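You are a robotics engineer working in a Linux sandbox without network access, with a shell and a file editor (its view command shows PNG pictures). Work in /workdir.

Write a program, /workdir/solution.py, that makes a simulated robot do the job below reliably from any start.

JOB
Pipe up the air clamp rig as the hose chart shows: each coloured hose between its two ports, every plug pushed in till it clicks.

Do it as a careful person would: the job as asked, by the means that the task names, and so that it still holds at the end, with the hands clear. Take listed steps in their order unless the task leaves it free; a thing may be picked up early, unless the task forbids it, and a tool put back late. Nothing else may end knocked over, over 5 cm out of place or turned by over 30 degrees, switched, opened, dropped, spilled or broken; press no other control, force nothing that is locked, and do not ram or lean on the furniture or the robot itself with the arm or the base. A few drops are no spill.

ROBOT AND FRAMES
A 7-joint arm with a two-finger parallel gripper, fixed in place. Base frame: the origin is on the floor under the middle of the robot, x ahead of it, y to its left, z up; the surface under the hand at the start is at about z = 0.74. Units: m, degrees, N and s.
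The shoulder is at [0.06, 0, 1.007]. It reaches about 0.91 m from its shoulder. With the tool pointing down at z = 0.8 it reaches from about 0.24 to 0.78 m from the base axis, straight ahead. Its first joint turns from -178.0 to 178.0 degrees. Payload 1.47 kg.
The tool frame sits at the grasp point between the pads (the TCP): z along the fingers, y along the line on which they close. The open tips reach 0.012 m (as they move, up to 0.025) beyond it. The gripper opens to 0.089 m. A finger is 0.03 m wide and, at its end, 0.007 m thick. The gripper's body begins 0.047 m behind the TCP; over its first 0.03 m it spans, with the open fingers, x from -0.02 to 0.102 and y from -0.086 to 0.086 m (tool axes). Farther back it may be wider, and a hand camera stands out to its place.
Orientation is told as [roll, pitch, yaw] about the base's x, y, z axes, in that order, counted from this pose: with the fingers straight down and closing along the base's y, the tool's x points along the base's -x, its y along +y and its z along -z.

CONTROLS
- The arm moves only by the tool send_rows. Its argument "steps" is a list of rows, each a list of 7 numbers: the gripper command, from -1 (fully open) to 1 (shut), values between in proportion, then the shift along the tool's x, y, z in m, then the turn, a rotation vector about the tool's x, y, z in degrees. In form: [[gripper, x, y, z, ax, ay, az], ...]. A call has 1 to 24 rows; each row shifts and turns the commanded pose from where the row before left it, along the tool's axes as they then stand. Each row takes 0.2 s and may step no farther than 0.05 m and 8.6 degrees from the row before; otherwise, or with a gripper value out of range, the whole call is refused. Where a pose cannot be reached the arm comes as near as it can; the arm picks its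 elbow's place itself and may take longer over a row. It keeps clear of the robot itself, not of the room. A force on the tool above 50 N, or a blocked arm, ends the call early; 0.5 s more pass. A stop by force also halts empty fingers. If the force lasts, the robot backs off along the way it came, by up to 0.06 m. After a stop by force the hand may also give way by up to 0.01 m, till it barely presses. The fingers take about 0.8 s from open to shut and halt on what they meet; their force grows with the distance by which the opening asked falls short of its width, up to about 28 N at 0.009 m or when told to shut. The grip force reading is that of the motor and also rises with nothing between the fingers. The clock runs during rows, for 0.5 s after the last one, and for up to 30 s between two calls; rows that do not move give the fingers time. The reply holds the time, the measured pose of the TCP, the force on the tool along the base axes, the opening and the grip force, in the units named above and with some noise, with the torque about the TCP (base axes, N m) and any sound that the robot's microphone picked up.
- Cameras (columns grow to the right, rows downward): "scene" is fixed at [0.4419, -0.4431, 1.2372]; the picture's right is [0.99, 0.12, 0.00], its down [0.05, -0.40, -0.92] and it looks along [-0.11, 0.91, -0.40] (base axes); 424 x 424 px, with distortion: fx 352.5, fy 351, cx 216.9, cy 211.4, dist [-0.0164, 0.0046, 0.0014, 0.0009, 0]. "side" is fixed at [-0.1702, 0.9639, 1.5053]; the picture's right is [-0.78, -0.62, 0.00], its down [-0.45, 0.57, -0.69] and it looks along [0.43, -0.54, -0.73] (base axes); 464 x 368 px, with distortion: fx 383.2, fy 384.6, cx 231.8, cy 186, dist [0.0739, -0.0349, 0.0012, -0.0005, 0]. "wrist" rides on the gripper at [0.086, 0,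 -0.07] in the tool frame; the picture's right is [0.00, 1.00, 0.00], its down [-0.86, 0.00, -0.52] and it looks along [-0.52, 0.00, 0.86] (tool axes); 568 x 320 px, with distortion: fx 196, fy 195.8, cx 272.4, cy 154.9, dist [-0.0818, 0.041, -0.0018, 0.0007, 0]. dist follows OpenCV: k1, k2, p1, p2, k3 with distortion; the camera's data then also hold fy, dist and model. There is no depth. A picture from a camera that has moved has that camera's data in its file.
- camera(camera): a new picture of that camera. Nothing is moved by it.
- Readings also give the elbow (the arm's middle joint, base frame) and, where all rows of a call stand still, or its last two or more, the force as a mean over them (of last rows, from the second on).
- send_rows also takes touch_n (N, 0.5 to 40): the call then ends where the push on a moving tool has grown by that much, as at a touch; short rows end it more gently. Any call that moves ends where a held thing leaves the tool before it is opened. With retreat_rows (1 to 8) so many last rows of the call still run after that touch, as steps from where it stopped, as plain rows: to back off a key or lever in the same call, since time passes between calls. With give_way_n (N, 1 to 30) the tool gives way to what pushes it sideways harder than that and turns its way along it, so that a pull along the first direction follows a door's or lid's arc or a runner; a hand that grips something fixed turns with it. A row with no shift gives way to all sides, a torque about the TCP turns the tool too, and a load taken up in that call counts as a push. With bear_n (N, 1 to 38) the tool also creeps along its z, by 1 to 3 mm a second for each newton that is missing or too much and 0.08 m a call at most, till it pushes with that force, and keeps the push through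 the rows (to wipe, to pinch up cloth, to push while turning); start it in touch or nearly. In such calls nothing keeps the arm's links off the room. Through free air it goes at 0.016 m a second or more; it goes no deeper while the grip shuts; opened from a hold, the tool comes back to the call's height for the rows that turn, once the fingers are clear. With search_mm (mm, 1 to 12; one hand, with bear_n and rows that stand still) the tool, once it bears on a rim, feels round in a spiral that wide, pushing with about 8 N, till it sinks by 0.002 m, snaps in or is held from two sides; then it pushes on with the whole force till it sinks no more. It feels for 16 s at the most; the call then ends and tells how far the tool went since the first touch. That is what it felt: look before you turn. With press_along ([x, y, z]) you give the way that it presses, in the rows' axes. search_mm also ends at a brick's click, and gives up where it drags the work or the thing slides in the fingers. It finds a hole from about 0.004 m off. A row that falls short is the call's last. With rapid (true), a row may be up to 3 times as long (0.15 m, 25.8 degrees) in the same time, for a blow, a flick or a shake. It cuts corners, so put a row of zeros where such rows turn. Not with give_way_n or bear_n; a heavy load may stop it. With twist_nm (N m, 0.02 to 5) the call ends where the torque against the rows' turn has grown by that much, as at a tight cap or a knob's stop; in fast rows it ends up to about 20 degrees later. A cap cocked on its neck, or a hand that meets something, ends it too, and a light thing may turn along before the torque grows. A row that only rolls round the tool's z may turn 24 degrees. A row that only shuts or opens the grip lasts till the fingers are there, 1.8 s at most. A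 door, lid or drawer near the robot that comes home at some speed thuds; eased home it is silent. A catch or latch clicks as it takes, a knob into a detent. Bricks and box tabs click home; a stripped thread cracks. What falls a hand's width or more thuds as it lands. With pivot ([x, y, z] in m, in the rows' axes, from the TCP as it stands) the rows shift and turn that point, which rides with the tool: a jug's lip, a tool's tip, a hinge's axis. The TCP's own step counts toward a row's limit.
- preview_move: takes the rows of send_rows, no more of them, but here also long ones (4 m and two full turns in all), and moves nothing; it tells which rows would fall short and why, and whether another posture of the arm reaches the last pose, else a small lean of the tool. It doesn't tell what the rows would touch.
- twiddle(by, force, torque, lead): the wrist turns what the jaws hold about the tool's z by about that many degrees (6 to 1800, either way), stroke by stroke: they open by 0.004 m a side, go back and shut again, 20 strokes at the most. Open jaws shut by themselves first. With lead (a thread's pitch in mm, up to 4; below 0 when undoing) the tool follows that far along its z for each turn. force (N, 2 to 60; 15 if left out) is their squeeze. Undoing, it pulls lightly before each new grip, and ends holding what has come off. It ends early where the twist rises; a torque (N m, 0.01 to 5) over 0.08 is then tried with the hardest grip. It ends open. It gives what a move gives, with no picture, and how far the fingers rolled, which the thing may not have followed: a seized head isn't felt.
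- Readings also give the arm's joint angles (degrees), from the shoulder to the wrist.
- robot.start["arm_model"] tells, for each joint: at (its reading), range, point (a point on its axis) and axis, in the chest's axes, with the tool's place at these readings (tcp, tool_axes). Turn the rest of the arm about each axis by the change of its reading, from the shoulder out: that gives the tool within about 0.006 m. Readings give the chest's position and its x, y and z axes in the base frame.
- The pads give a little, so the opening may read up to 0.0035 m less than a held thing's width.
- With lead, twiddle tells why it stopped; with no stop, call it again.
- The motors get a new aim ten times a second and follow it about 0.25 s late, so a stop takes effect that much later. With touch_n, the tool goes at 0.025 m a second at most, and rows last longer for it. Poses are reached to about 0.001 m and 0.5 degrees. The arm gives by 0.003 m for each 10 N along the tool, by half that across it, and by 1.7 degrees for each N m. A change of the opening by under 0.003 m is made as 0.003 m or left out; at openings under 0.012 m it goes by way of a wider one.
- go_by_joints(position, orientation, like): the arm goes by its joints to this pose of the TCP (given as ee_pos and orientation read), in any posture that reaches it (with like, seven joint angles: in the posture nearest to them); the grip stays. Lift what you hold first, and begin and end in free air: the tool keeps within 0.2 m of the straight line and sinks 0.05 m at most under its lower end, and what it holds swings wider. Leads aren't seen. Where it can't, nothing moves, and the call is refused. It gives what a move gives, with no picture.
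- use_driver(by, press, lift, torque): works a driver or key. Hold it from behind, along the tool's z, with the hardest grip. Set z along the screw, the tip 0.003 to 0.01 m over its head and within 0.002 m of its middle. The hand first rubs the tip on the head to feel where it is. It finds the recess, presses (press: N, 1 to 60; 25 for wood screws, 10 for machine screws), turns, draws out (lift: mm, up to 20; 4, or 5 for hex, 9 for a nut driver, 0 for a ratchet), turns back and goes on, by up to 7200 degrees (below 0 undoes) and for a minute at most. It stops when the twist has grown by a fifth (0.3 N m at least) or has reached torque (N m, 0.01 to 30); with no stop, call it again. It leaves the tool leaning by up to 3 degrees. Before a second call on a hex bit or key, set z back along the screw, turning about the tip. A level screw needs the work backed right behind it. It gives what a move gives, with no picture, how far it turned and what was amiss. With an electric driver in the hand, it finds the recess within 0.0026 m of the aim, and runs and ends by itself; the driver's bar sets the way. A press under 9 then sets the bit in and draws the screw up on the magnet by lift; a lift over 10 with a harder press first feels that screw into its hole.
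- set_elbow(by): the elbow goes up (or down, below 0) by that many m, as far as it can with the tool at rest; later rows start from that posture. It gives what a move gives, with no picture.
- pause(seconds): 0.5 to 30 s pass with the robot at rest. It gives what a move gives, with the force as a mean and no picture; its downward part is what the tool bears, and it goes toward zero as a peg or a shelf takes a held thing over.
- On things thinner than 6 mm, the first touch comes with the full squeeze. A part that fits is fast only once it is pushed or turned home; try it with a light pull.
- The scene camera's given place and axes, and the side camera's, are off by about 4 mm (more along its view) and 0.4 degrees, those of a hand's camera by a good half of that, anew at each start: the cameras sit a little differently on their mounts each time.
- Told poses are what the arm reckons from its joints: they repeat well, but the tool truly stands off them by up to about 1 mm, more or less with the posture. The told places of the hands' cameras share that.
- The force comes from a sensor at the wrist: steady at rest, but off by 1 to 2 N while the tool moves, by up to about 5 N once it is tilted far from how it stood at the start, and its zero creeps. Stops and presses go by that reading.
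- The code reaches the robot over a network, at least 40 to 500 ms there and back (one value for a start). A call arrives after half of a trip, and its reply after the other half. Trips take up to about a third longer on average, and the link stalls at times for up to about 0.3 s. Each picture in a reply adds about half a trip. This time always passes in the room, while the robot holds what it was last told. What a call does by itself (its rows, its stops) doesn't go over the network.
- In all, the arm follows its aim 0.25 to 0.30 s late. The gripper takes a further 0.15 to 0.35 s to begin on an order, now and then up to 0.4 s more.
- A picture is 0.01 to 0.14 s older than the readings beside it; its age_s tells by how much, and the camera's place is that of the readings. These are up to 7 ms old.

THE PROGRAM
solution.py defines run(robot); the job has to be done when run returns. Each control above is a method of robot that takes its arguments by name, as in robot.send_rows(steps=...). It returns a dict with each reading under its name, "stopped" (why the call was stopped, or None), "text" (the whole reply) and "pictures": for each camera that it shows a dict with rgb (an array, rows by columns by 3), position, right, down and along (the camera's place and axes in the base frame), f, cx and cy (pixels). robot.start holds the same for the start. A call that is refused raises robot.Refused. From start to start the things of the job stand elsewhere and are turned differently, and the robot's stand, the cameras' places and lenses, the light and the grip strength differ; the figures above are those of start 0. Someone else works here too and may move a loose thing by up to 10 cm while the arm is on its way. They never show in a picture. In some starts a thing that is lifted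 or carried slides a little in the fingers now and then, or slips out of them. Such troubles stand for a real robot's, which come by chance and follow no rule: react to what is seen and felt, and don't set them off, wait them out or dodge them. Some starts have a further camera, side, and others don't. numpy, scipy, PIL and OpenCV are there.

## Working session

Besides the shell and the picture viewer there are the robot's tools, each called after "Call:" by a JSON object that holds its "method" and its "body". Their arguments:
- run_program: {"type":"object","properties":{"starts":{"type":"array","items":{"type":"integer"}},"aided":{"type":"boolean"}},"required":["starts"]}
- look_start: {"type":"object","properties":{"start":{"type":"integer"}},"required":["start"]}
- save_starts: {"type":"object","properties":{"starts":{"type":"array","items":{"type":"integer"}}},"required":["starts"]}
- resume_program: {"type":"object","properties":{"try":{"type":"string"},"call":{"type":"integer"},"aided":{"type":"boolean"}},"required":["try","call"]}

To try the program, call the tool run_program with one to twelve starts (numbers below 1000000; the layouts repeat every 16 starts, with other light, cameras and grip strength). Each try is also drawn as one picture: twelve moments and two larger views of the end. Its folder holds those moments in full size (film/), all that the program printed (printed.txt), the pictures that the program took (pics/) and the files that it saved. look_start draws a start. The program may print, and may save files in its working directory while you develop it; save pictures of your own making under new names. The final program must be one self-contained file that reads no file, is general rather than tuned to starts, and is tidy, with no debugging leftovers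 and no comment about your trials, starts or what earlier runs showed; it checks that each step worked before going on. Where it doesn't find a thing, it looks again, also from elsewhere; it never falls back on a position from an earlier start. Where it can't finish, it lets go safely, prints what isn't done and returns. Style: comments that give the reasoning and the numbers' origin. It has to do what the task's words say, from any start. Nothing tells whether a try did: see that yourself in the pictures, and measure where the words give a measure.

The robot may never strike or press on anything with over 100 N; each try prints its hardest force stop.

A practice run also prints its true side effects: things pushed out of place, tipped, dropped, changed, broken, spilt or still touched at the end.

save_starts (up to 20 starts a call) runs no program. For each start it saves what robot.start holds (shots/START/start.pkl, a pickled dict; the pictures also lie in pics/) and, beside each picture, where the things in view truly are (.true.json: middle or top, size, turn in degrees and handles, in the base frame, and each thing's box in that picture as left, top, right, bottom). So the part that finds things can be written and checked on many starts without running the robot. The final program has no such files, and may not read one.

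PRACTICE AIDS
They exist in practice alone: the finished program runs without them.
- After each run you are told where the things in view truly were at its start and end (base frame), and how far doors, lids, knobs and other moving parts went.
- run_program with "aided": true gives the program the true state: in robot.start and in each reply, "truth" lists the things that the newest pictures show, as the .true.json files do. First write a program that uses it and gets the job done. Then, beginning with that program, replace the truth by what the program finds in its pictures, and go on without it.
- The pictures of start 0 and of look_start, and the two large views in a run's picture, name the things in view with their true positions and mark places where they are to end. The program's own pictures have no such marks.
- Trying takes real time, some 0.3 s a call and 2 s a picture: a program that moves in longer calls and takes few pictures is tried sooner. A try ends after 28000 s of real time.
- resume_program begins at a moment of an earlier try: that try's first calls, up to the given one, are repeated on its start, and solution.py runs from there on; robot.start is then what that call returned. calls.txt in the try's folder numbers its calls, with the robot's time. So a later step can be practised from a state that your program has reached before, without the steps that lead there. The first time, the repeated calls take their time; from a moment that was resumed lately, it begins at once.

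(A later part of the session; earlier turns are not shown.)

```bash
cd /workdir && cat src/57_scene.py src/40_rig.py src/45_chart.py
```

```text
# ------------------------------------------------------------------------------- the planning

CROWDED = 4.0  # cells of other hoses in the hand's way; a tube under one finger makes about 15


class Scene:
    """What a round of pictures shows, and which holds are to be had in it."""

    def __init__(self, views, rig, arm, seated):
        self.views, self.rig, self.arm = views, rig, arm
        self.clouds = carve(views, rig)
        homes = [rig.ports[port] - NUT_FRONT * rig.inward for port in seated]
        self.solid = np.vstack([rig.skin()] + [
            home + lattice((-0.0075, 0.0075, -0.016, 0.016, -0.006, 0.006), 6) @ rig.axes
            for home in homes])
        self.ends = {colour: [home for home, port in zip(homes, seated) if seated[port] == colour]
                     for colour in COLOURS}
        self.loose = {}
        for colour, ends in self.ends.items():
            plugs = find_plugs(colour, self.clouds[colour], views, rig) if len(ends) < 2 else []
            self.loose[colour] = [plug for plug in plugs if all(
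                np.linalg.norm(plug.pos - home) > 0.018 for home in homes)][:2 - len(ends)]
        self.lacks = any(len(self.loose[colour] + self.ends[colour]) < 2 for colour in COLOURS)

    def others(self, colour):
        return np.vstack([cloud for name, cloud in self.clouds.items() if name != colour])

    def crowding(self, grasp, hoses):
        """How many cells of hose are in a grasp's way; inf if something rigid is."""
        if np.any(grasp.distances(points_near(self.solid, grasp.pos, 0.12)) < 0.002):
            return np.inf
        return ramp(grasp.distances(points_near(hoses, grasp.pos, 0.12)), 0.001, -0.002).sum()

    def covering(self, plug, hoses):
        """How many cells of hose lie over a plug's nose, where they would be lifted with it."""
        box = (-TIP - 0.002, 0.0, -0.006, 0.006, -1.0, -0.004)
        near = points_near(hoses, plug.pos, 0.04)
        return np.sum(box_distances(near, plug.pos, tool_axes(plug.yaw, 0, -plug.rise), [box]) < 0)

    def swing(self, grasp, yaw):
        """The elbow's swing for a grasp, at that unwrapped yaw, and for the way down to it."""
        return max(self.arm.swing(pos, yaw, grasp.roll, grasp.pitch)
                   for pos in (grasp.pos, grasp.pos - 0.06 * grasp.down))

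    def effort(self, swing, winding):
        return (swing / 15.0) ** 2 + 0.5 * (winding != self.arm.winding) if swing < 58.0 else np.inf

    def route(self, grasp, port):
        """The cost, winding and roll of the easiest way for the arm from a grasp to a port. The
        winding can't change with a hose in the hand. A roll about the plug's axis leans the
        wrist towards the shoulder, which brings far ports within reach."""
        routes = []
        for winding in (0, -1):
            pick = self.swing(grasp, self.arm.wound(grasp.pos, grasp.yaw, winding)) if grasp else 0
            routes += [(self.effort(max(pick, self.port_swing(port, winding, roll)), winding)
                        + abs(roll) / 15.0, winding, roll) for roll in (0.0, 15.0, -15.0)]
        return min(routes)

    @remembered
    def port_swing(self, port, winding, roll):
        yaw = self.rig.yaw
        pos = self.rig.ports[port] - 0.012 * self.rig.inward - 0.019 * tool_axes(yaw, roll)[:, 2]
        return self.arm.swing(pos, self.arm.wound(pos, yaw, winding), roll)

    @remembered
    def plug_grasps(self, plug):
        """The ways to take a plug by its sleeve, as (cost, grasp), the cheapest first."""
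        own = self.clouds[plug.colour]
        hoses = np.vstack([self.others(plug.colour),
                           own[np.linalg.norm(own - plug.pos, axis=1) > 0.055]])
        covering, ways = self.covering(plug, hoses), []
        # The pads are 30 mm wide: 4.5 mm behind the sleeve's middle, they hold all of it and
        # stay 6 mm short of the collar when it is home.
        for back, slack, roll, lean in itertools.product(
                (0.0045, 0.010), (0.006, 0.003), (0.0, 8.0, -8.0), (0.0, 5.0, 10.0)):
            pitch = float(np.clip(-plug.rise * (abs(plug.rise) > 4.0), -25.0, 0.0)) - lean
            grasp = Grasp(self.rig, plug.pos - back * plug.axis, SLEEVE_RADIUS, plug.yaw, slack,
                          roll, pitch)
            if grasp.bite > 0.0025 and -28.0 < plug.rise + pitch < 10.0:
                crowding = self.crowding(grasp, hoses) + covering
                cost = (back - 0.0045) * 200 + (0.006 - slack) * 200 + abs(roll) / 3 + lean / 4
                ways.append((cost + crowding + 30.0 * (crowding > CROWDED), grasp))
        return sorted((way for way in ways if np.isfinite(way[0])), key=lambda way: way[0])

    def plug_grasp(self, plug, port):
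        """The cost of the best grasp of a plug that is meant for a port, the grasp, its route."""
        best = (np.inf, None, None)
        for cost, grasp in self.plug_grasps(plug):
            if cost < best[0]:
                route = self.route(grasp, port)
                best = min(best, (cost + route[0], grasp, route), key=lambda way: way[0])
        return best

    def buried(self, colour, ports):
        """How many other loose plugs a hose between these ports would hang over or fence in.
        It hangs in about half an ellipse, 0.19 m deep; the fingers need 0.03 m more."""
        left, right = sorted(PORT_ALONG[ports])
        places = [self.rig.local(plug.pos) for name, plugs in self.loose.items() if name != colour
                  for plug in plugs]
        return sum(((along - (left + right) / 2) / ((right - left) / 2 + 0.03)) ** 2
                   + (inward / 0.22) ** 2 < 1.0 for along, inward, _ in places)

    def port_for(self, plug, ports):
        """Which of its hose's free ports a plug is for: left to left, so that no loop forms."""
        if len(ports) == 1:
            return ports[0]
        plugs = self.loose[plug.colour]
        rest = (sum(other.pos for other in plugs if other is not plug) if len(plugs) == 2
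                else self.clouds[plug.colour].mean(0))
        right = np.cross(sum(other.axis for other in plugs), UP)
        return min(ports) if (rest - plug.pos) @ right > 0 else max(ports)

    @remembered
    def tube_grasps(self, colour):
        """Free grasps on a hose's tube, 15 mm apart, each facing more or less towards the rig."""
        cloud, hoses = self.clouds[colour], self.others(colour)
        plugs = [plug.pos for plug in self.loose[colour]] + self.ends[colour]
        grasps, taken = [], np.zeros(len(cloud), bool)
        for k in np.argsort(cloud[:, 2]):
            if taken[k]:
                continue
            away = np.linalg.norm(cloud - cloud[k], axis=1)
            taken |= away < 0.015
            piece = cloud[away < 0.02]
            centre = piece.mean(0)
            spread, directions = np.linalg.eigh((piece - centre)[:, :2].T @ (piece - centre)[:, :2])
            if (len(piece) < 12 or spread[1] < 6 * spread[0]
                    or any(np.linalg.norm(centre - pos) < 0.031 for pos in plugs)):
                continue
            yaw = self.rig.yaw + (bearing(directions[:, 1]) - self.rig.yaw + 90.0) % 180.0 - 90.0
            # Views from above leave the cloud too tall, so the tube is taken to lie at its foot.
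            centre[2] = max(np.percentile(piece[:, 2], 10), self.rig.bench + TUBE_RADIUS)
            grasp = Grasp(self.rig, centre, TUBE_RADIUS, yaw, 0.006)
            own = cloud[np.abs((cloud - centre) @ grasp.axes[:, 1]) > 0.014]
            if self.crowding(grasp, np.vstack([hoses, own])) < CROWDED:
                grasps.append(grasp)
        return grasps

    def drawing(self, grasp, shift, turn, hoses):
        """The cost of drawing a grasp along by a shift and a turn, and the winding for it."""
        end = Grasp(self.rig, grasp.centre + shift, grasp.width / 2, grasp.yaw + turn, 0.0,
                    grasp.roll, grasp.pitch)
        yaws = {winding: self.arm.wound(grasp.pos, grasp.yaw, winding) for winding in (0, -1)}
        cost, winding = min(
            (self.effort(max(self.swing(grasp, yaw), self.swing(end, yaw + turn)), winding), winding)
            for winding, yaw in yaws.items())
        return cost / 2 + 0.1 * self.crowding(end, hoses), winding

    def prospect(self, plug, port, hoses):
        """What it would cost to take a plug to its port if it were laid there."""
        # It won't land just there, so the fingers get 12 mm a side to spare.
        grasp = Grasp(self.rig, plug.pos, SLEEVE_RADIUS, plug.yaw, 0.012)
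        crowding = self.crowding(grasp, hoses) + self.covering(plug, hoses)
        # Without a route, it would have to be drawn once more.
        return (min(self.route(grasp, port)[0], 20.0) + min(0.2 * crowding, 25.0)
                + 20.0 * ramp(self.rig.distance(plug.pos + TIP * plug.axis), 0.015, 0.0)
                + self.strain(plug.colour, plug.pos))

    def shifts(self, plug, port):
        """Ways to draw a plug that can't go to its port to where it can, by its sleeve or its
        tube: each with its cost, grasp, shift, turn and winding."""
        rig, hoses = self.rig, self.others(plug.colour)
        holds = [(2.0, grasp) for grasp in self.tube_grasps(plug.colour)]
        holds += [way for way in self.plug_grasps(plug) if way[0] < 25.0
                  and np.isfinite(self.drawing(way[1], 0.0, 0.0, hoses)[0])][:1]
        # Facing straight away from the shoulder, a plug can be taken in either winding. It is
        # turned 10 degrees past that, as its hose turns it back a little.
        facing = wrap(self.arm.azimuth(plug.pos) - plug.yaw)
        facing = float(np.clip(facing + 10.0 * np.sign(facing), -70.0, 70.0))
        for cost, grasp in holds:
            lever = (plug.pos - grasp.centre) * [1, 1, 0]
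            length = np.linalg.norm(lever)
            if length > 0.15 or lever @ plug.axis < 0.8 * length:
                continue
            # Held near the plug, the hose steers it; held farther off, it can only tow it.
            steers = length < 0.06
            ways = (0, 30, -30, 60, -60, 90, -90, 130, -130) if steers else (0, 25, -25)
            for way, far, turn in itertools.product(ways, (0.035, 0.06, 0.09),
                                                    (0.0, facing) if steers else (0.0,)):
                shift = -far * heading(bearing(lever) + way)
                effort, winding = self.drawing(grasp, shift, turn, hoses)
                if np.isfinite(effort):
                    # The hose's own spring takes back about a fifth of the way.
                    pos = grasp.centre + 0.8 * shift + length * heading(bearing(lever) + turn)
                    pos[2] = rig.bench + SLEEVE_RADIUS
                    then = self.prospect(Plug(plug.colour, pos, plug.yaw + turn), port, hoses)
                    yield (cost + effort + then + 40.0 * length + 10.0 * far + abs(way) / 45.0,
                           grasp, shift, turn, winding)

    def strain(self, colour, pos):
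        """The cost of laying a plug near the bench's front edge, or far from its seated mate."""
        return 100.0 * max(-0.2 - self.rig.local(pos)[1], 0.0) + sum(
            100.0 * max(np.linalg.norm(pos - end) - 0.26, 0.0) for end in self.ends[colour])

    def pulls(self, colour):
        """Ways to draw a hose out from the rig without knowing how its plug will follow."""
        known = [plug.pos for plug in self.loose[colour]] + self.ends[colour]
        for grasp in self.tube_grasps(colour):
            # A hidden plug is at the end of the leg that is farthest from the known one.
            cost = -40.0 * self.rig.local(grasp.pos)[1] + sum(
                100.0 * max(0.09 - np.linalg.norm(grasp.pos - pos), 0.0) for pos in known)
            shift = -0.06 * unit(heading(grasp.yaw) + self.rig.inward)
            effort, winding = self.drawing(grasp, shift, 0.0, self.others(colour))
            yield cost + effort + self.strain(colour, grasp.pos + shift), grasp, shift, 0.0, winding

    def headroom(self, colour, start, goal, yaws):
        """The least height of the TCP at which the hand and a held plug pass over everything
        from start to goal, by 8 mm."""
        points = np.vstack([self.solid, self.others(colour)])
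        boxes = np.array(hand_boxes(0.03) + [(-0.037, 0.03, -0.008, 0.008, 0.0, 0.027)])
        height = self.rig.bench
        for share in np.linspace(0, 1, int(np.linalg.norm(goal - start) / 0.015) + 2):
            pos, yaw = start + share * (goal - start), yaws[0] + share * (yaws[1] - yaws[0])
            near = points_near(points, pos, 0.14)
            local = ((near - pos) @ tool_axes(yaw))[:, None, :2]
            under = np.all((local > boxes[:, 0:4:2] - 0.004) & (local < boxes[:, 1:4:2] + 0.004), -1)
            height = np.max((near[:, 2:] + boxes[:, 5] + 0.008)[under], initial=height)
        return height


# ---------------------------------------------------------------------------------- the rig

class Rig:
    """The rig's frame: its origin is on the bench under port C's mouth, the first axis runs
    along the row of ports to the right, the second into the ports and the third up."""

    def __init__(self, x, y, bench, yaw):
        self.origin = np.array([x, y, bench])
        self.bench, self.yaw = bench, yaw
        self.along, self.inward = heading(yaw - 90.0), heading(yaw)
        self.axes = np.array([self.along, self.inward, UP])
        self.ports = self.point(PORT_ALONG[:, None], 0.0, PORT_HEIGHT)

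    def point(self, along, inward, up):
        return self.origin + along * self.along + inward * self.inward + up * UP

    def local(self, points):
        return (points - self.origin) @ self.axes.T

    def solids(self):
        return [self.origin + lattice(box, 2) @ self.axes for box in RIG_BOXES]

    def skin(self):
        """Points on the rig's surface, 4 mm apart."""
        points = []
        for box in RIG_BOXES:
            ticks = [np.linspace(low, high, int((high - low) / 0.004) + 2)
                     for low, high in box.reshape(3, 2)]
            grid = np.stack(np.meshgrid(*ticks), -1).reshape(-1, 3)
            points.append(grid[np.any((grid == box[0::2]) | (grid == box[1::2]), 1)])
        return self.origin + np.vstack(points) @ self.axes

    def distance(self, points):
        """How far points are from the nearest part of the rig."""
        local = self.local(points)[..., None, :]
        outside = np.maximum(RIG_BOXES[:, 0::2] - local, local - RIG_BOXES[:, 1::2])
        return np.linalg.norm(np.maximum(outside, 0.0), axis=-1).min(-1)


def collar_spots(view, height):
    """Where small blue spots lie, if they are at that height. A collar is 15 mm across."""
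    blue = (blueness(view.balanced) > 0.1).astype(np.uint8)
    _, _, stats, centres = cv2.connectedComponentsWithStats(blue)
    spots = []
    for (_, _, width, tall, area), centre in zip(stats[1:], centres[1:]):
        spot = view.on_plane(centre, height * UP)
        depth = view.depth(spot)
        size = max(width, tall) * depth / view.focal[0]
        if 0.05 < depth < 0.6 and area >= 5 and 0.007 < size < 0.04:
            spots.append(spot)
    return spots


def match_rig(spots, bench):
    """The rig whose ports meet most of the spots, and which ports do. Its ports face the robot."""
    best, best_met, best_score = None, np.zeros(len(PORT_ALONG), bool), 0.0
    if len(spots) < 2:
        return best, best_met
    tree = cKDTree(spots)
    for a, b in itertools.permutations(spots, 2):
        span, yaw = np.linalg.norm(b - a), bearing(b - a) + 90.0
        if span < 0.09 or heading(yaw) @ a < 0:
            continue
        for i, _ in np.argwhere(np.abs(PORT_ALONG - PORT_ALONG[:, None] - span) < 0.012):
            rig = Rig(*(a - PORT_ALONG[i] * unit(b - a))[:2], bench, yaw)
            miss = tree.query(rig.ports)[0] / 0.014
            score = np.maximum(1 - miss ** 2, 0).sum()
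            if score > best_score:
                best, best_met, best_score = rig, miss < 1, score
    return best, best_met


def find_bore(view, rig, port, reach):
    """The pixel of a port's bore, looked for within reach of where the rig has it, or None.

    The picture is unrolled onto the plane of the mouths, where the bore is a dark disc within
    a blue ring whatever the view."""
    cell = 0.00025
    ring = int(0.006 / cell)
    half = int(reach / cell) + ring
    ticks = np.arange(-half, half + 1) * cell
    plane = rig.ports[port] + ticks[None, :, None] * rig.along + ticks[:, None, None] * UP
    rgb = view.balanced
    blue = view.sample(np.maximum(rgb[..., 2] - 0.9 * rgb[..., 0], 0), plane)
    radius = np.hypot(*np.mgrid[-ring:ring + 1, -ring:ring + 1]) * cell
    inside = radius < 0.006
    pattern = np.clip((radius - BORE_RADIUS) / 0.001 + 0.5, 0, 1)
    pattern = ((pattern - pattern[inside].mean()) * inside).astype(np.float32)
    score = cv2.matchTemplate(blue, pattern, cv2.TM_CCORR)
    row, col = np.array(np.unravel_index(score.argmax(), score.shape)) + ring
    turn = np.linspace(0, 2 * np.pi, 16, endpoint=False)
    rim = ndimage.map_coordinates(blue, [row + 20 * np.sin(turn), col + 20 * np.cos(turn)], order=1)
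    whole = rim.min() > max(6.0, 0.2 * rim.max()) and blue[row, col] < 0.6 * np.median(rim)
    at_edge = max(abs(row - half), abs(col - half)) >= half - ring
    return view.project(plane[row, col]) if whole and not at_edge else None


def fit_rig(rig, sightings):
    """The rig and the camera's mount that best explain (view, port, pixel) sightings, with the
    median miss in pixels. The mount is held to its stated 2.5 mm and 0.25 degrees."""
    views = {id(view): view for view, _, _ in sightings}.values()

    def misses(x):
        ports = Rig(*x[:4]).ports
        for view in views:
            view.remount(x[4:])
        pixels = [view.project(ports[port]) - pixel for view, port, pixel in sightings]
        return np.r_[np.ravel(pixels) / 0.7, x[4:7] / 0.0025, x[7:] / 0.005]

    start = np.r_[rig.origin, rig.yaw, np.zeros(6)]
    scale = np.r_[[0.001] * 3, 0.1, [0.001] * 3, [0.002] * 3]
    x = least_squares(misses, start, x_scale=scale, loss="soft_l1").x
    return Rig(*x[:4]), x[4:], 0.7 * np.median(np.abs(misses(x)[:-6]))


# -------------------------------------------------------------------------------- the chart

# How much of red, green and blue each ink takes from the paper's white. Blur changes the
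# strength of that, but not the proportions.
INKS = unit(np.array([(0.85, 0.55, 0.1), (0.1, 0.85, 0.85), (0.0, 0.25, 0.85), (0.85, 0.35, 0.7),
                      (1.0, 1.0, 1.0)]))


def read_chart(view, rig):
    """The colour that the chart gives each port, or None if this picture doesn't tell.

    Its diagram draws the ports in a row, as they are on the rig, with a stroke of the hose's
    colour down from each. So lines are laid across the sheet at all heights and slopes, and those
    that cross ten strokes, two of each colour, give a reading."""
    along, up = np.arange(-0.4, 0.45, 0.0015), np.arange(0.0, 0.36, 0.0015)
    sheet = view.sample(np.float32(view.rgb), rig.point(along[:, None], 0.2, up[:, None, None])) + 1
    paper = cv2.morphologyEx(cv2.blur(sheet, (3, 3)), cv2.MORPH_CLOSE, np.ones((11, 11), np.uint8))
    white = paper.min(-1) > 0.65 * np.percentile(paper.min(-1), 97)
    pieces, _ = ndimage.label(ndimage.binary_opening(white, np.ones((15, 15))))
    on_sheet = pieces == 1 + np.bincount(pieces.ravel(), minlength=2)[1:].argmax()
    ink = (1.0 - sheet / paper) * ndimage.binary_erosion(on_sheet, iterations=2)[..., None]
    readings, cols = collections.Counter(), np.arange(len(along))
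    for slope, row in itertools.product(np.arange(-0.2, 0.21, 0.02), range(len(up))):
        rows = np.clip(np.round(row + slope * (cols - cols.mean())), 0, len(up) - 1).astype(int)
        line = ink[rows, cols]
        strokes, count = ndimage.label(line.max(-1) > 0.25)
        if count == len(PORT_NAMES):
            reading = tuple(COLOURS[np.argmax(INKS @ line[part].sum(0))]
                            for part in ndimage.find_objects(strokes))
            readings[reading] += all(reading.count(colour) == 2 for colour in COLOURS)
    view.readings=readings
    (reading, votes), = readings.most_common(1) or [(None, 0)]
    return reading if votes >= max(5, 0.7 * readings.total()) else None
```

```bash
cd /workdir && cat src/60_job.py dev_tail.py build.sh
```

```text
# ---------------------------------------------------------------------------------- the job

class Job:
    def __init__(self, robot):
        self.robot = robot
        self.arm = Arm(robot)
        self.mount = np.zeros(6)
        self.rig = None
        self.chart = {}  # port: colour, as it should be
        self.filled = {}  # port: colour, where a plug is in the bore
        self.clicked = set()  # those of them that are home
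        self.tried = []  # where grasps have failed
        self.rest = None  # where to lay down what the hand holds

    def look(self):
        return View(self.robot.camera(camera="wrist")["pictures"]["wrist"], self.arm, self.mount)

    def easy_yaw(self, pos, yaw):
        """The yaw nearest to that heading that needs no swing and no change of winding."""
        azimuth = self.arm.azimuth(pos)
        if self.arm.yaw - self.arm.azimuth(self.arm.pos) > -180.0:
            return azimuth + min(wrap(yaw - azimuth), -8.0)
        return azimuth + max(wrap(yaw - azimuth), 8.0) - 360.0

    def travel(self, pos, yaw, pitch=0.0):
        """Goes to a place in free air, facing as near to yaw as is easy."""
        if abs(self.arm.reply["joint angles"][4]) > 8.0:
            self.arm.straighten(self.easy_yaw(self.arm.pos, self.arm.yaw))
        self.arm.move(pos, self.easy_yaw(pos, yaw), pitch=pitch)

    def look_from(self, pos, yaw, pitch=0.0):
        self.travel(pos, yaw, pitch)
        return self.look()

    def find_rig(self):
        """Sweeps round the robot, from where the hand stands, till the row of collars shows."""
        first = self.arm.azimuth(self.arm.pos)
        spots = []
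        for radius, height in ((0.44, 0.27), (0.52, 0.24), (0.34, 0.30)):
            for turn in (0, -25, 25, -50, 50, -80, 80):
                azimuth = float(np.clip(first + turn, -130.0, 130.0))
                pos = self.arm.shoulder * [1, 1, 0] + radius * heading(azimuth)
                view = self.look_from(pos + (BENCH_ABOUT + height) * UP, azimuth)
                spots += collar_spots(view, BENCH_ABOUT + PORT_HEIGHT)
                rig, met = match_rig(spots, BENCH_ABOUT)
                if met.sum() >= 8:
                    return rig
        raise GiveUp("the rig was not found")

    def calibrate(self):
        """Fits the rig and the camera's mount to the bores, seen from near at several angles."""
        rig, sightings = self.rig, []
        stations = ((0.27, -0.10, 0, 0), (0.12, -0.10, 0, 0), (0.10, -0.09, -40, 0),
                    (0.0, -0.09, 0, 12), (-0.03, -0.09, 0, -15), (-0.10, -0.09, -35, 0),
                    (-0.25, -0.09, 25, 0), (-0.22, -0.10, 0, 0))
        for along, inward, turn, pitch in stations:
            view = self.look_from(rig.point(along, inward, 0.125), rig.yaw + turn, pitch)
            for port, mouth in enumerate(rig.ports):
                if unit(mouth - view.pos) @ rig.inward > 0.5:
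                    pixel = find_bore(view, rig, port, 0.014)
                    if pixel is not None:
                        sightings.append((view, port, pixel))
        self.rig, self.mount, miss = fit_rig(rig, sightings)
        return sightings, miss

    def find_chart(self):
        """Reads the chart behind the rig, from more places till two readings agree."""
        rig, readings = self.rig, []
        for along, inward, up in ((0.0, 0.0, 0.3), (0.06, 0.03, 0.3), (-0.07, 0.0, 0.28),
                                  (0.13, 0.0, 0.3), (0.03, -0.06, 0.28), (-0.14, 0.02, 0.31),
                                  (0.2, 0.02, 0.31), (0.0, 0.05, 0.32)):
            reading = read_chart(self.look_from(rig.point(along, inward, up), rig.yaw, -42.0), rig)
            if reading is not None and reading in readings:
                return dict(enumerate(reading))
            readings.append(reading)
        raise GiveUp("the chart can't be read")

    def survey(self, earlier=()):
        """Looks over the bench from two rows of places; from two others if given earlier views."""
        rig, arm = self.rig, self.arm
        if earlier:
            stations = [(along, -0.25, 0.2) for along in (-0.42, -0.22, 0.0, 0.22, 0.44)]
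            stations += [(along, -0.09, 0.17) for along in (0.44, 0.29, 0.15, 0.0, -0.15, -0.32)]
        else:
            stations = [(along, -0.16, 0.17) for along in (-0.32, -0.16, 0.0, 0.16, 0.32)]
            stations += [(along, -0.05, 0.15) for along in (0.36, 0.22, 0.07, -0.08, -0.24)]
        first = np.argmin([np.linalg.norm(rig.point(*place) - arm.pos) for place in stations])
        views = list(earlier) + [self.look_from(rig.point(*place), rig.yaw)
                                 for place in stations[first:] + stations[:first]]
        for port in list(self.filled):
            if sum(find_bore(view, rig, port, 0.003) is not None for view in views) > 1:
                print(f"The {self.filled.pop(port)} plug is not in {PORT_NAMES[port]}.")
                self.clicked.discard(port)
        return Scene(views, rig, arm, self.filled)

    def hover(self, grasp, winding):
        """Brings the hand over a grasp in that winding, well above the rig. Returns its yaw."""
        rig, arm = self.rig, self.arm
        if winding != arm.winding:
            # A full turn of the hand, made where its camera sweeps clear of the chart.
            place = rig.point(np.clip(rig.local(grasp.pos)[0], -0.2, 0.3), -0.12, 0.2)
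            self.travel(place, rig.yaw)
            arm.straighten(arm.azimuth(place) + (-335.0 if winding else -25.0))
        yaw = arm.wound(grasp.pos, grasp.yaw, winding)
        over = grasp.pos * [1, 1, 0] + (rig.bench + 0.15) * UP - 0.03 * heading(yaw)
        azimuth, radius = arm.azimuth(over), np.linalg.norm((over - arm.shoulder)[:2])
        if yaw > azimuth - 12.0 and radius < 0.53:
            # This near, the upper arm leans back, and a swing to the right would run joint 1
            # into its stop. Begun farther out, the swing takes the elbow round the front.
            outside = over + (0.53 - radius) * heading(azimuth)
            self.travel(outside, yaw)
            arm.move(outside, azimuth + 10.0)
            arm.move(over, yaw, grasp.roll)
        else:
            self.travel(over, yaw)
        return yaw

    def look_closely(self, scene, plug, grasp, yaw):
        """Fits a plug anew from three places close over it."""
        ahead, aside = heading(yaw), heading(yaw + 90.0)
        places = [plug.pos + 0.04 * side * aside - 0.025 * ahead + 0.1 * UP for side in (1, -1)]
        places.append(plug.pos - 0.005 * ahead + 0.085 * UP)
        height = max(scene.headroom(plug.colour, place, places[2], (yaw, yaw)) for place in places)
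        views = []
        for place in places:
            self.arm.move(np.r_[place[:2], max(place[2], height)], yaw, grasp.roll, grasp.pitch)
            views.append(self.look())
        found, met = plug.fitted(views, self.rig)
        self.close=(found,met)
        if met < 0.55 or np.linalg.norm(found.pos - plug.pos) > 0.008:
            raise Setback(f"the {plug.colour} plug is not where it was")
        return found

    def take(self, grasp, yaw):
        """Comes down on a grasp along the fingers, shuts them and checks what they hold."""
        arm = self.arm
        arm.set_gap(grasp.gap)
        above = max(arm.pos[2] - grasp.pos[2], 0.04) / -grasp.down[2]
        pose = (yaw, grasp.roll, grasp.pitch)
        if not arm.move(grasp.pos - above * grasp.down, *pose):
            raise Setback("the arm doesn't reach the grasp")
        arm.move(grasp.pos, *pose, touch_n=5)
        # The tips may stop on the bench itself, but a tube under them leaves them 5 mm short.
        if np.linalg.norm(arm.pos - grasp.pos) > 0.0025:
            raise Setback("something is under the fingers")
        arm.set_gap(0.0)
        if not grasp.width - 0.003 < arm.gap < grasp.width + 0.0015:
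            raise Setback(f"the fingers shut to {1000 * arm.gap:.1f} mm")
        self.rest = (grasp.pos - 0.008 * grasp.down, *pose)

    def carry(self, pos, *pose):
        """Moves with a hose in hand, gently enough to notice if it catches or slips out."""
        width = self.arm.gap
        there = self.arm.move(pos, *pose, touch_n=5)
        if self.arm.gap < width - 0.003:
            self.rest = None
            raise Setback("the hose slipped out")
        if not there:
            raise Setback("the hose has caught on something" if self.arm.reply["stopped"]
                          else "the arm can't carry it there")

    def let_go(self):
        """Lays down what the hand holds, opens it and lifts it clear."""
        arm = self.arm
        if self.rest is not None:
            pos, *pose = self.rest
            height = max(arm.pos[2], pos[2])
            if self.rig.local(arm.pos)[1] > -0.06 and arm.pos[2] > pos[2] + 0.01:
                arm.shift(-0.02 * self.rig.inward, touch_n=8)
            if arm.move(np.r_[pos[:2], height], *pose, touch_n=5):
                arm.move(pos, *pose, touch_n=5)
            else:
                arm.shift((pos[2] - arm.pos[2]) * UP, touch_n=5)
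        self.rest = None
        arm.set_gap(0.024)
        arm.shift(-0.05 * arm.axes[:, 2], step=0.02)
        along, inward, up = self.rig.local(arm.pos)
        arm.move(self.rig.point(along, min(inward, -0.05), max(up, 0.15)), arm.yaw)

    def push(self, tare, first, enough):
        """Pushes towards a port in steps till it clicks, the force is 41 N or enough(force) says
        so. The arm gives by 0.4 mm a newton and sags, so each step also yields to the force
        across the bore. Returns the tool's pose at the end, and then takes the force off."""
        arm, inward = self.arm, self.rig.inward
        arm.heard, step = "", first * inward
        self.pushlog=[]
        while arm.nudge(step):
            force = arm.force - tare
            push = -force @ inward
            self.pushlog.append((round(float(self.rig.local(arm.pos)[1])*1e3,1),round(push)))
            if arm.clicked or push > 41.0 or enough(push):
                break
            step = min(0.003, (45.0 - push) * 0.0004) * inward + 0.0002 * (force + push * inward)
        pose = arm.pos, arm.axes
        arm.nudge(0.00035 * (arm.force - tare) @ inward * inward)
        return pose

    def bring(self, scene, plug, hold, port, yaw, roll):
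        """Carries the held plug in front of its port and measures there how it lies in the
        fingers. Returns the place of the port's mouth."""
        rig, arm, mouth = self.rig, self.arm, self.rig.ports[port]
        pose = (yaw, roll, hold.pitch)
        # A tip that lies under the rig has to come out backwards before it can rise.
        under = rig.local(plug.pos + TIP * plug.axis)[1] + 0.006
        if under > 0.0:
            back = min(under / max(plug.axis @ rig.inward, 0.5), 0.06) * heading(plug.yaw)
            self.carry(arm.pos - back + 0.003 * UP, arm.yaw, arm.roll, arm.pitch)
        # From one of these places to the next, what lies behind the tip moves by some 12 pixels.
        places = [hold.aim(mouth - back * rig.inward + up * UP, pose, rig.inward)
                  for back, up in ((0.07, 0.006), (0.043, 0.0), (0.024, 0.0))]
        height = max(places[0][2], scene.headroom(plug.colour, arm.pos, places[0], (arm.yaw, yaw)))
        self.carry(np.r_[arm.pos[:2], height], arm.yaw, arm.roll, arm.pitch)
        self.carry(np.r_[places[0][:2], height], *pose)
        views = []
        for place in places:
            self.carry(place, *pose)
            views.append(self.look())
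        hold.see(views)
        if hold.rise > hold.pitch + 6.0:
            raise Setback("the plug has pivoted in the fingers")
        # Seen from here, the bore also corrects the arm's own error. Its height rests as much
        # on the camera's mount as on that, so half of the change is taken.
        bore = find_bore(views[-1], rig, port, 0.004)
        if bore is None:
            return mouth
        return mouth + (views[-1].on_plane(bore, mouth, rig.inward) - mouth) * [1.0, 1.0, 0.5]

    def plug_in(self, hold, mouth, yaw, roll):
        """Feels the held plug into the bore before it and pushes it on; True if it clicks.

        In a bore the tip is 7 mm deep before the force is 15 N, and home at 14 mm. At 19 mm the
        fingers would meet the collar, so the plug has then slid back in them."""
        arm, inward = self.arm, self.rig.inward
        pose = (yaw, roll, hold.pitch)

        def depth():
            return (arm.pos + arm.axes @ tip - mouth) @ inward

        for _ in range(8):
            # The aim is 0.4 mm high, as the first newtons of the push bend the arm down.
            self.carry(hold.aim(mouth - 0.005 * inward + 0.0004 * UP, pose, inward), *pose)
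            tip, tare = hold.best_tip(arm.axes, inward), arm.force
            pressed = self.push(tare, 0.01, lambda force: (
                depth() > 0.019 or (force > 15.0 and depth() < 0.0055)))
            self.poked(locals())
            if arm.clicked:
                return True
            # A light pull tells for sure: a stem in its bore holds on.
            arm.nudge(-0.003 * inward)
            if (arm.force - tare) @ inward > 3.0:
                self.push(tare, 0.003, lambda force: depth() > 0.019)
                self.poked(locals())
                return arm.clicked
            hold.missed(*pressed, mouth, inward)
            arm.nudge(-0.003 * inward)
        raise Setback("the plug doesn't find the bore")

    def poked(self,l): pass

    def pipe(self, scene, plug, port, grasp, route):
        """Takes one plug to its port."""
        arm = self.arm
        plug = self.look_closely(scene, plug, grasp, self.hover(grasp, route[1]))
        _, grasp, route = scene.plug_grasp(plug, port)
        if grasp is None or route[1] != arm.winding:
            raise Setback(f"the {plug.colour} plug can't be taken as planned")
        _, winding, roll = route
        self.take(grasp, arm.wound(grasp.pos, grasp.yaw, winding))
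        hold, yaw = Hold(plug, arm), arm.wound(self.rig.ports[port], self.rig.yaw, winding)
        mouth = self.bring(scene, plug, hold, port, yaw, roll)
        self.filled[port] = plug.colour
        clicked = self.plug_in(hold, mouth, yaw, roll)
        self.rest = None
        self.note(port, clicked)

    def press_home(self, scene, port):
        """Pushes on a plug that is in its bore but hasn't clicked. The fingers close loosely
        round the tube and bear on the sleeve's back, so that nothing can slide."""
        rig, arm = self.rig, self.arm
        _, winding, roll = scene.route(None, port)
        # Home, the sleeve's taper ends 32 mm before the mouth; out by 14 mm, it is still clear
        # of pads that are 30 mm wide.
        grasp = Grasp(rig, rig.ports[port] - 0.063 * rig.inward - 0.004 * UP, 0.004, rig.yaw,
                      0.011, roll)
        pose = (self.hover(grasp, winding), roll)
        arm.set_gap(grasp.gap)
        arm.move(grasp.pos - 0.06 * grasp.down, *pose)
        if not arm.move(grasp.pos, *pose, touch_n=5):
            raise Setback(f"something is in the way at {PORT_NAMES[port]}")
        arm.set_gap(grasp.width)
        self.push(arm.force, 0.003, lambda force: rig.local(arm.pos)[1] > -0.03)
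        self.poked(locals())
        self.note(port, arm.clicked)

    def note(self, port, clicked):
        if not clicked:
            raise Setback(f"no click at {PORT_NAMES[port]}")
        self.clicked.add(port)
        print(f"The {self.chart[port]} hose has clicked into {PORT_NAMES[port]}.")

    def draw(self, grasp, shift, turn, winding):
        """Takes a hose and draws it along, low enough for its plug to pass under others."""
        yaw, lean = self.hover(grasp, winding), (grasp.roll, grasp.pitch)
        self.take(grasp, yaw)
        self.rest = None
        self.carry(grasp.pos + 0.006 * UP, yaw, *lean)
        self.carry(grasp.pos + shift + 0.006 * UP, yaw + turn, *lean)

    def options(self, scene):
        """All that could be done next, as (cost, place of the hold, function that does it). What
        only moves a hose comes second, and is worked out only if nothing cheap takes one home."""
        ways = [(0.0, self.rig.ports[port], self.press_home, scene, port)
                for port in self.filled if port not in self.clicked]
        draws = []
        for colour, plugs in scene.loose.items():
            both = [port for port, wanted in self.chart.items() if wanted == colour]
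            ports = [port for port in both if port not in self.filled]
            if ports:
                draws.append((25.0 if len(plugs) < len(ports) else 60.0, scene.pulls(colour)))
            for plug in plugs:
                port = scene.port_for(plug, ports)
                cost, grasp, route = scene.plug_grasp(plug, port)
                draws.append((15.0, scene.shifts(plug, port)))
                # A hose is finished before the next is begun. Its outer end goes first: the
                # other is then dragged round to the side where the wrist has room.
                inner = abs(PORT_ALONG[port]) < max(abs(PORT_ALONG[ports]))
                cost += 4.0 * (len(ports) - 1) + 4.0 * inner + 3.0 * scene.buried(colour, both)
                if grasp is not None:
                    ways.append((cost, grasp.pos, self.pipe, scene, plug, port, grasp, route))
        if all(cost + self.grudge(place) > 28.0 for cost, place, *_ in ways):
            ways += [(extra + cost, grasp.pos, self.draw, grasp, *way)
                     for extra, some in draws for cost, grasp, *way in some]
        return [(cost + self.grudge(place), place, functools.partial(*action))
                for cost, place, *action in ways if np.isfinite(cost)]

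    def choose(self, scene):
        """The cheapest option. Before a dear one, it looks from more places."""
        options = self.options(scene)
        if all(cost > (28.0 if scene.lacks else 50.0) for cost, _, _ in options):
            options = self.options(self.survey(scene.views))
        if not options:
            raise GiveUp("no hold is to be had on the remaining hoses")
        return min(options, key=lambda option: option[0])

    def grudge(self, pos):
        """The added cost of a grasp at a place where others have come to nothing."""
        return 12.0 * sum(np.linalg.norm(pos - place) < 0.015 for place in self.tried)

    def work(self):
        self.rig = self.find_rig()
        self.calibrate()
        self.arm.shift(0.1 * UP)
        self.chart = self.find_chart()
        self.arm.set_gap(0.024)
        for turn in itertools.count():
            scene = self.survey()
            if len(self.clicked) == len(self.chart):
                return
            if turn == 60:
                raise GiveUp("60 tries were not enough")
            _, place, action = self.choose(scene)
            try:
                action()
            except Setback as setback:
                print(f"Trying again: {setback}.")
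                self.tried.append(place)
            self.let_go()


def run(robot):
    job = Job(robot)
    try:
        job.work()
        print("All hoses are piped up as the chart shows.")
    except (GiveUp, robot.Refused) as reason:
        missing = [name for port, name in enumerate(PORT_NAMES) if port not in job.clicked]
        print(f"Not finished: {reason}. Still to be plugged: {', '.join(missing)}.")
        if job.arm.grip > 0.8:
            job.let_go()
    job.arm.shift(0.08 * UP)
import pickle, traceback, time as _time
class Logged:
    def __init__(s, robot):
        s.r = robot; s.start = robot.start; s.Refused = robot.Refused; s.log = [('start', {}, s.strip(robot.start))]
    def strip(s, r):
        r = dict(r); r['pictures'] = {c: {k: v for k, v in p.items() if k != 'rgb'} for c, p in r.get('pictures', {}).items()}
        return r
    def __getattr__(s, name):
        def call(**k):
            try:
                r = getattr(s.r, name)(**k)
            except s.Refused as e:
                s.log.append((name, k, {'refused': str(e)})); D('REFUSED', name, e); raise
            s.log.append((name, k, s.strip(r))); return r
        return call
LR=[None]; DBG=[]; EV=[]; _print=print
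import resource
def D(*a):
    DBG.append(f"[{len(LR[0].log)-1 if LR[0] else 0}] "+' '.join(str(x) for x in a))
    if LR[0]: open('dbg.txt','a').write(DBG[-1]+'\n')
def _dump(): pickle.dump(LR[0].log, open('log.pkl', 'wb')); pickle.dump(EV, open('ev.pkl', 'wb'))
MAXROUNDS=int(globals().get('MAXROUNDS',99))
class Enough(BaseException): pass
def print(*a):
    D('>>',*a)
    if 'has clicked' not in a[0]: _print(f"[{len(LR[0].log)-1 if LR[0] else 0}]",*a)
def L(rig,p): return (rig.local(p)*1e3).round().astype(int).tolist()
def PL(rig,p): return f"{p.colour} {L(rig,p.pos)} y{wrap(p.yaw-rig.yaw):.0f} r{p.rise:.0f}"
def GR(rig,g): return f"{L(rig,g.pos)} y{wrap(g.yaw-rig.yaw):.0f} ro{g.roll:.0f} p{g.pitch:.0f} gap{g.gap*1e3:.0f} bite{g.bite*1e3:.1f}"
def _wrap(cls,name,before=None,after=None):
    if not hasattr(cls,name): return
    f=getattr(cls,name)
    @functools.wraps(f)
    def g(s,*a,**k):
        if before: before(s,*a,**k)
        r=f(s,*a,**k)
        if after: after(s,r,*a,**k)
        return r
    setattr(cls,name,g)
def _truth(s):
    for n,k,r in reversed(LR[0].log):
        if 'truth' in r:
            t=r['truth']; t=t['things'] if isinstance(t,dict) else t; out=[]
            for x in t:
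                if x['name'].endswith('hose plug'):
                    p=Plug(x['name'].split()[0],x['centre'],x['yaw']+90,x['tilt']-90); p.pos=p.pos-0.0075*p.axis; out.append(p)
            return out
    return []
def _near(s,p,colour):
    t=[q for q in _truth(s) if q.colour==colour]
    return min(t,key=lambda q:np.linalg.norm(q.pos-p)) if t else None
def _surveyed(s,r,*a,**k):
    EV.append(('survey',len(LR[0].log)-1,len(r.views),dict(s.filled)))
    _dump()
    D('SURVEY',f"t={s.arm.reply['time']:.0f} mem={resource.getrusage(0).ru_maxrss//1000} cpu={_time.process_time():.0f}",' | '.join(PL(s.rig,p) for c in COLOURS for p in r.loose[c]),'MISSING',[c for c in COLOURS if len(r.loose[c])+len(r.ends[c])<2])
    if sum(e[0]=='survey' for e in EV)>MAXROUNDS: raise Enough()
def _closely(s,r,scene,plug,*a):
    q=_near(s,r.pos,r.colour)
    D('  close',PL(s.rig,r),'moved',(s.rig.axes@(r.pos-plug.pos)*1e3).round(1),*(('ERR',(s.rig.axes@(r.pos-q.pos)*1e3).round(1),round(wrap(r.yaw-q.yaw)),round(r.rise-q.rise)) if q else ()))
def _seen(h,r,views):
    v=views[-1]; m=np.average(h.middles,axis=0,weights=h.weights)
    q=min(_truth(None),key=lambda q:np.linalg.norm(q.pos-v.tool_pos),default=None)
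    D('  hold',hasattr(h,'nut'),(m*1e3).round(1),'rise %.1f'%h.rise,'len',getattr(h,'length',None),*(('TRUE',((q.pos-v.tool_pos)@v.tool_axes*1e3).round(1),round(np.degrees(np.arcsin(-q.axis@v.tool_axes[:,2])))) if q else ()))
_wrap(Job,'calibrate',after=lambda s,r:(EV.append(('calib',np.r_[s.rig.origin,s.rig.yaw],s.mount)),D('fine',s.rig.origin.round(4),round(s.rig.yaw,2),(s.mount*1e3).round(1))))
_wrap(Job,'survey',after=_surveyed)
_wrap(Job,'options',after=lambda s,r,scene:D('  options',[(o[2].args[1].colour,o[2].args[2],round(float(o[0]),1)) for o in r if o[2].func.__name__=='pipe'],'best %.1f'%min([o[0] for o in r]+[999])))
_wrap(Job,'pipe',before=lambda s,scene,plug,port,grasp,route:D('PIPE',PL(s.rig,plug),'->',PORT_NAMES[port],np.round(route,1).tolist()))
_wrap(Job,'draw',before=lambda s,grasp,shift,turn,w:(D('DRAW',GR(s.rig,grasp),(s.rig.axes@shift*1e3).round(),round(turn),w),_print('draw',end=' ')))
_wrap(Job,'look_closely',after=_closely)
_wrap(Job,'take',before=lambda s,g,y:D('  take',GR(s.rig,g)),after=lambda s,r,g,y:D('  taken gap',s.arm.gap,(s.rig.axes@(s.arm.pos-g.pos)*1e3).round(1),'j5',s.arm.reply['joint angles'][4]))
_wrap(Hold,'see',after=_seen)
def _poked(s,l):
    if 'tip' not in l: return D('  press',s.pushlog,s.arm.heard)
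    off=((s.arm.axes@l['tip'])@s.rig.inward-s.rig.local(l['mouth'])[1])*1e3
    D('  poke tip',(l['tip']*1e3).round(1),'pitch %.1f'%l['pose'][2],' '.join(f'{d+off:.1f}@{f}' for d,f in s.pushlog),s.arm.heard)
Job.poked=_poked
_wrap(Job,'bring',after=lambda s,r,sc,pl,h,port,*a:D('  bore',(s.rig.axes@(r-s.rig.ports[port])*1e3).round(1)))
_rc=read_chart
def read_chart(v,rig):
    r=_rc(v,rig); D('chart',[(''.join(c[0] if c!='black' else 'k' for c in k),n) for k,n in v.readings.most_common(3) if n]); return r
_run = run
def run(robot):
    lr = LR[0] = Logged(robot); DBG.clear(); EV.clear(); t=_time.time()
    try:
        _run(lr)
    except Enough: pass
    except Exception:
        _print(traceback.format_exc()); D(traceback.format_exc())
    finally:
        _print('clicks',sum('has clicked' in x for x in DBG),'pokes',sum('poke tip' in x for x in DBG),'real',round(_time.time()-t))
        _dump()
#!/bin/sh
cd /workdir; cat src/[0-9]*.py ${1:-/dev/null} dev_tail.py > solution.py
```

```bash
cd /workdir; cat sc.py t10.py t9.py dg.py lg.py; ls runs | tail -30
```

```text
import sys,pickle,numpy as np,cv2,functools
import solution as S, replay
from tools_mont import *
COL={'blue':(40,90,255),'red':(255,40,40),'yellow':(255,220,0),'green':(0,200,60),'black':(0,0,0)}
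@functools.cache
def load_run(run):
    ev=pickle.load(open(run+'/ev.pkl','rb')); cal=[e for e in ev if e[0]=='calib'][-1]
    R=replay.Replay(run); return ev,S.Rig(*cal[1]),cal[2],R
def job_at(run,call):
    ev,rig,mount,R=load_run(run)
    e=[e for e in ev if e[0]=='survey' and e[1]<=call][-1]
    job=S.Job(R); job.rig=rig; job.mount=mount; arm=job.arm; vs=[]
    for i,(n,k,r) in enumerate(R.log[1:e[1]+1],1):
        if 'ee_pos' in r: arm.take(r)
        if 'wrist' in r.get('pictures',{}) and i>e[1]-80: vs.append(S.View(r['pictures']['wrist'],arm,mount))
    job.filled=dict(e[3]); job.clicked=set(e[3]); job.chart=dict(enumerate("red blue blue red yellow green black green yellow black".split()))
    return job,S.Scene(vs[-e[2]:],rig,arm,job.filled)
def surveys(run): return [e[1] for e in load_run(run)[0] if e[0]=='survey']
def draw(scene,sc=0.8):
    rig=scene.rig; im=np.full((int(620*sc),int(1080*sc),3),225,np.uint8)
    px=lambda u,n:(int((u*1e3+520)*sc),int((80-n*1e3)*sc)); pz=lambda u,z:(int((u*1e3+520)*sc),int((615-z*1e3)*sc))
    for b in S.RIG_BOXES: cv2.rectangle(im,px(b[0],b[2]),px(b[1],b[3]),(150,150,150),-1)
    for c,cl in scene.clouds.items():
        l=rig.local(cl)
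        for u,n,z in l[np.argsort(l[:,2])]:
            f=min(z/0.12,1)*0.7; cv2.circle(im,px(u,n),1,tuple(int(x*(1-f)+255*f) for x in COL[c]) if z<0.06 else (255,0,255),-1); cv2.circle(im,pz(u,z),1,COL[c],-1)
    for c,ps in scene.loose.items():
        for p in ps: cv2.arrowedLine(im,px(*rig.local(p.pos)[:2]),px(*rig.local(p.pos+0.03*p.axis)[:2]),(120,0,120),2)
    return im
if __name__=='__main__':
    ims=[]
    for a in sys.argv[1:]:
        run,call=a.split(':'); job,scene=job_at('runs/'+run,int(call)); i=draw(scene); cv2.putText(i,a,(5,15),0,0.5,(0,0,0),1); ims.append(i)
    save('v/a.png',mont(ims,2))
import sys,time,numpy as np
import solution as S
from sc import job_at
for a in sys.argv[1:]:
    run,call=a.split(':'); job,scene=job_at('runs/'+run,int(call)); t=time.time(); o=sorted(job.options(scene),key=lambda o:o[0]); rig=job.rig
    print(a,len(o),'%.1fs'%(time.time()-t))
    seen=[]
    for c,p,f in o:
        if any(np.allclose(p,q) for q in seen): continue
        seen.append(p)
        if len(seen)>3: break
        if f.func.__name__=='pipe': print('   %.1f pipe'%c,S.PL(rig,f.args[1]),f.args[2],S.GR(rig,f.args[3]),np.round(f.args[4],1))
        else: g,sh,tu,w=f.args; print('   %.1f draw'%c,S.GR(rig,g),(rig.axes@sh*1e3).round(),round(tu),w)
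import sys,pickle,re,numpy as np,cv2
import solution as S, replay
from tools_mont import *
def holds(run):
    ev=pickle.load(open(run+'/ev.pkl','rb')); mount=ev[0][2]
    vs=replay.views(S,run,mount); out=[]
    for l in open(run+'/dbg.txt'):
        if '  hold' in l:
            c=int(l[1:l.index(']')]); out.append((c,l.strip(),[v for i,v in vs if i<=c][-3:]))
    return out
def crop(view,sc=4,w=22):
    col,row=view.project(view.tool_pos+view.tool_axes@[-0.021,0,0.012])
    cols,rows=col+np.arange(-w,w,1/sc),row+np.arange(-50,35,1/sc)
    p=cv2.remap(view.balanced,*np.float32(np.meshgrid(cols,rows)),cv2.INTER_CUBIC)
    return (255*np.clip(p/255,0,1)**0.6).astype(np.uint8)
if __name__=='__main__':
    ims=[]
    for run in sys.argv[1:]:
        for c,l,vs in holds(run):
            print(l)
            for v in vs:
                i=crop(v); cv2.putText(i,str(c),(3,14),0,0.5,(255,255,0),1); ims.append(i)
    save('v/a.png',mont(ims,9))
import sys,re
run=sys.argv[1]; a=int(sys.argv[2]) if len(sys.argv)>2 else 0; b=int(sys.argv[3]) if len(sys.argv)>3 else 99999; pat=sys.argv[4] if len(sys.argv)>4 else '.'
for l in open(run+'/dbg.txt'):
    m=re.match(r'\[(\d+)\]',l)
    if (not m or a<=int(m[1])<=b) and re.search(pat,l): print(re.sub(r' +',' ',l.rstrip().replace("'","").replace(', ',',').replace('Trying again: ','!! '))[:260])
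import sys,pickle,numpy as np
import solution as S
run=sys.argv[1]; a,b=int(sys.argv[2]),int(sys.argv[3])
log=pickle.load(open(run+'/log.pkl','rb')); ev=pickle.load(open(run+'/ev.pkl','rb')); rig=S.Rig(*ev[0][1])
for i in range(a,b+1):
    n,k,r=log[i]
    if 'refused' in r: print(i,n,r); continue
    if n=='camera' and len(sys.argv)<5: continue
    o=r['orientation']
    print(i,n[:6],len(k.get('steps',[])),{x:y for x,y in k.items() if x not in('steps','like','position','orientation')},'t',r['time'],(rig.local(np.array(r['ee_pos']))*1e3).round(1),np.round([o[0],o[1],S.wrap(o[2]-rig.yaw)],1),'F',(rig.axes@np.array(r.get('mean force',r['wrist_force']))).round(1),'gap',r['finger_gap'],r['grip_force'],'J',np.round(r['joint angles']).astype(int).tolist(),(r['stopped'] or '')[:50],r.get('heard',''))
002_start0
003_start0
004_start0
005_start0
006_start1
006_start10
006_start14
006_start2
006_start4
006_start6
006_start7
006_start9
007_start14
008_start14
009_start14
009_start2
009_start7
010_start1
010_start4
011_start1
011_start4
012_start1
012_start4
013_start0
013_start14
013_start2
013_start9
```

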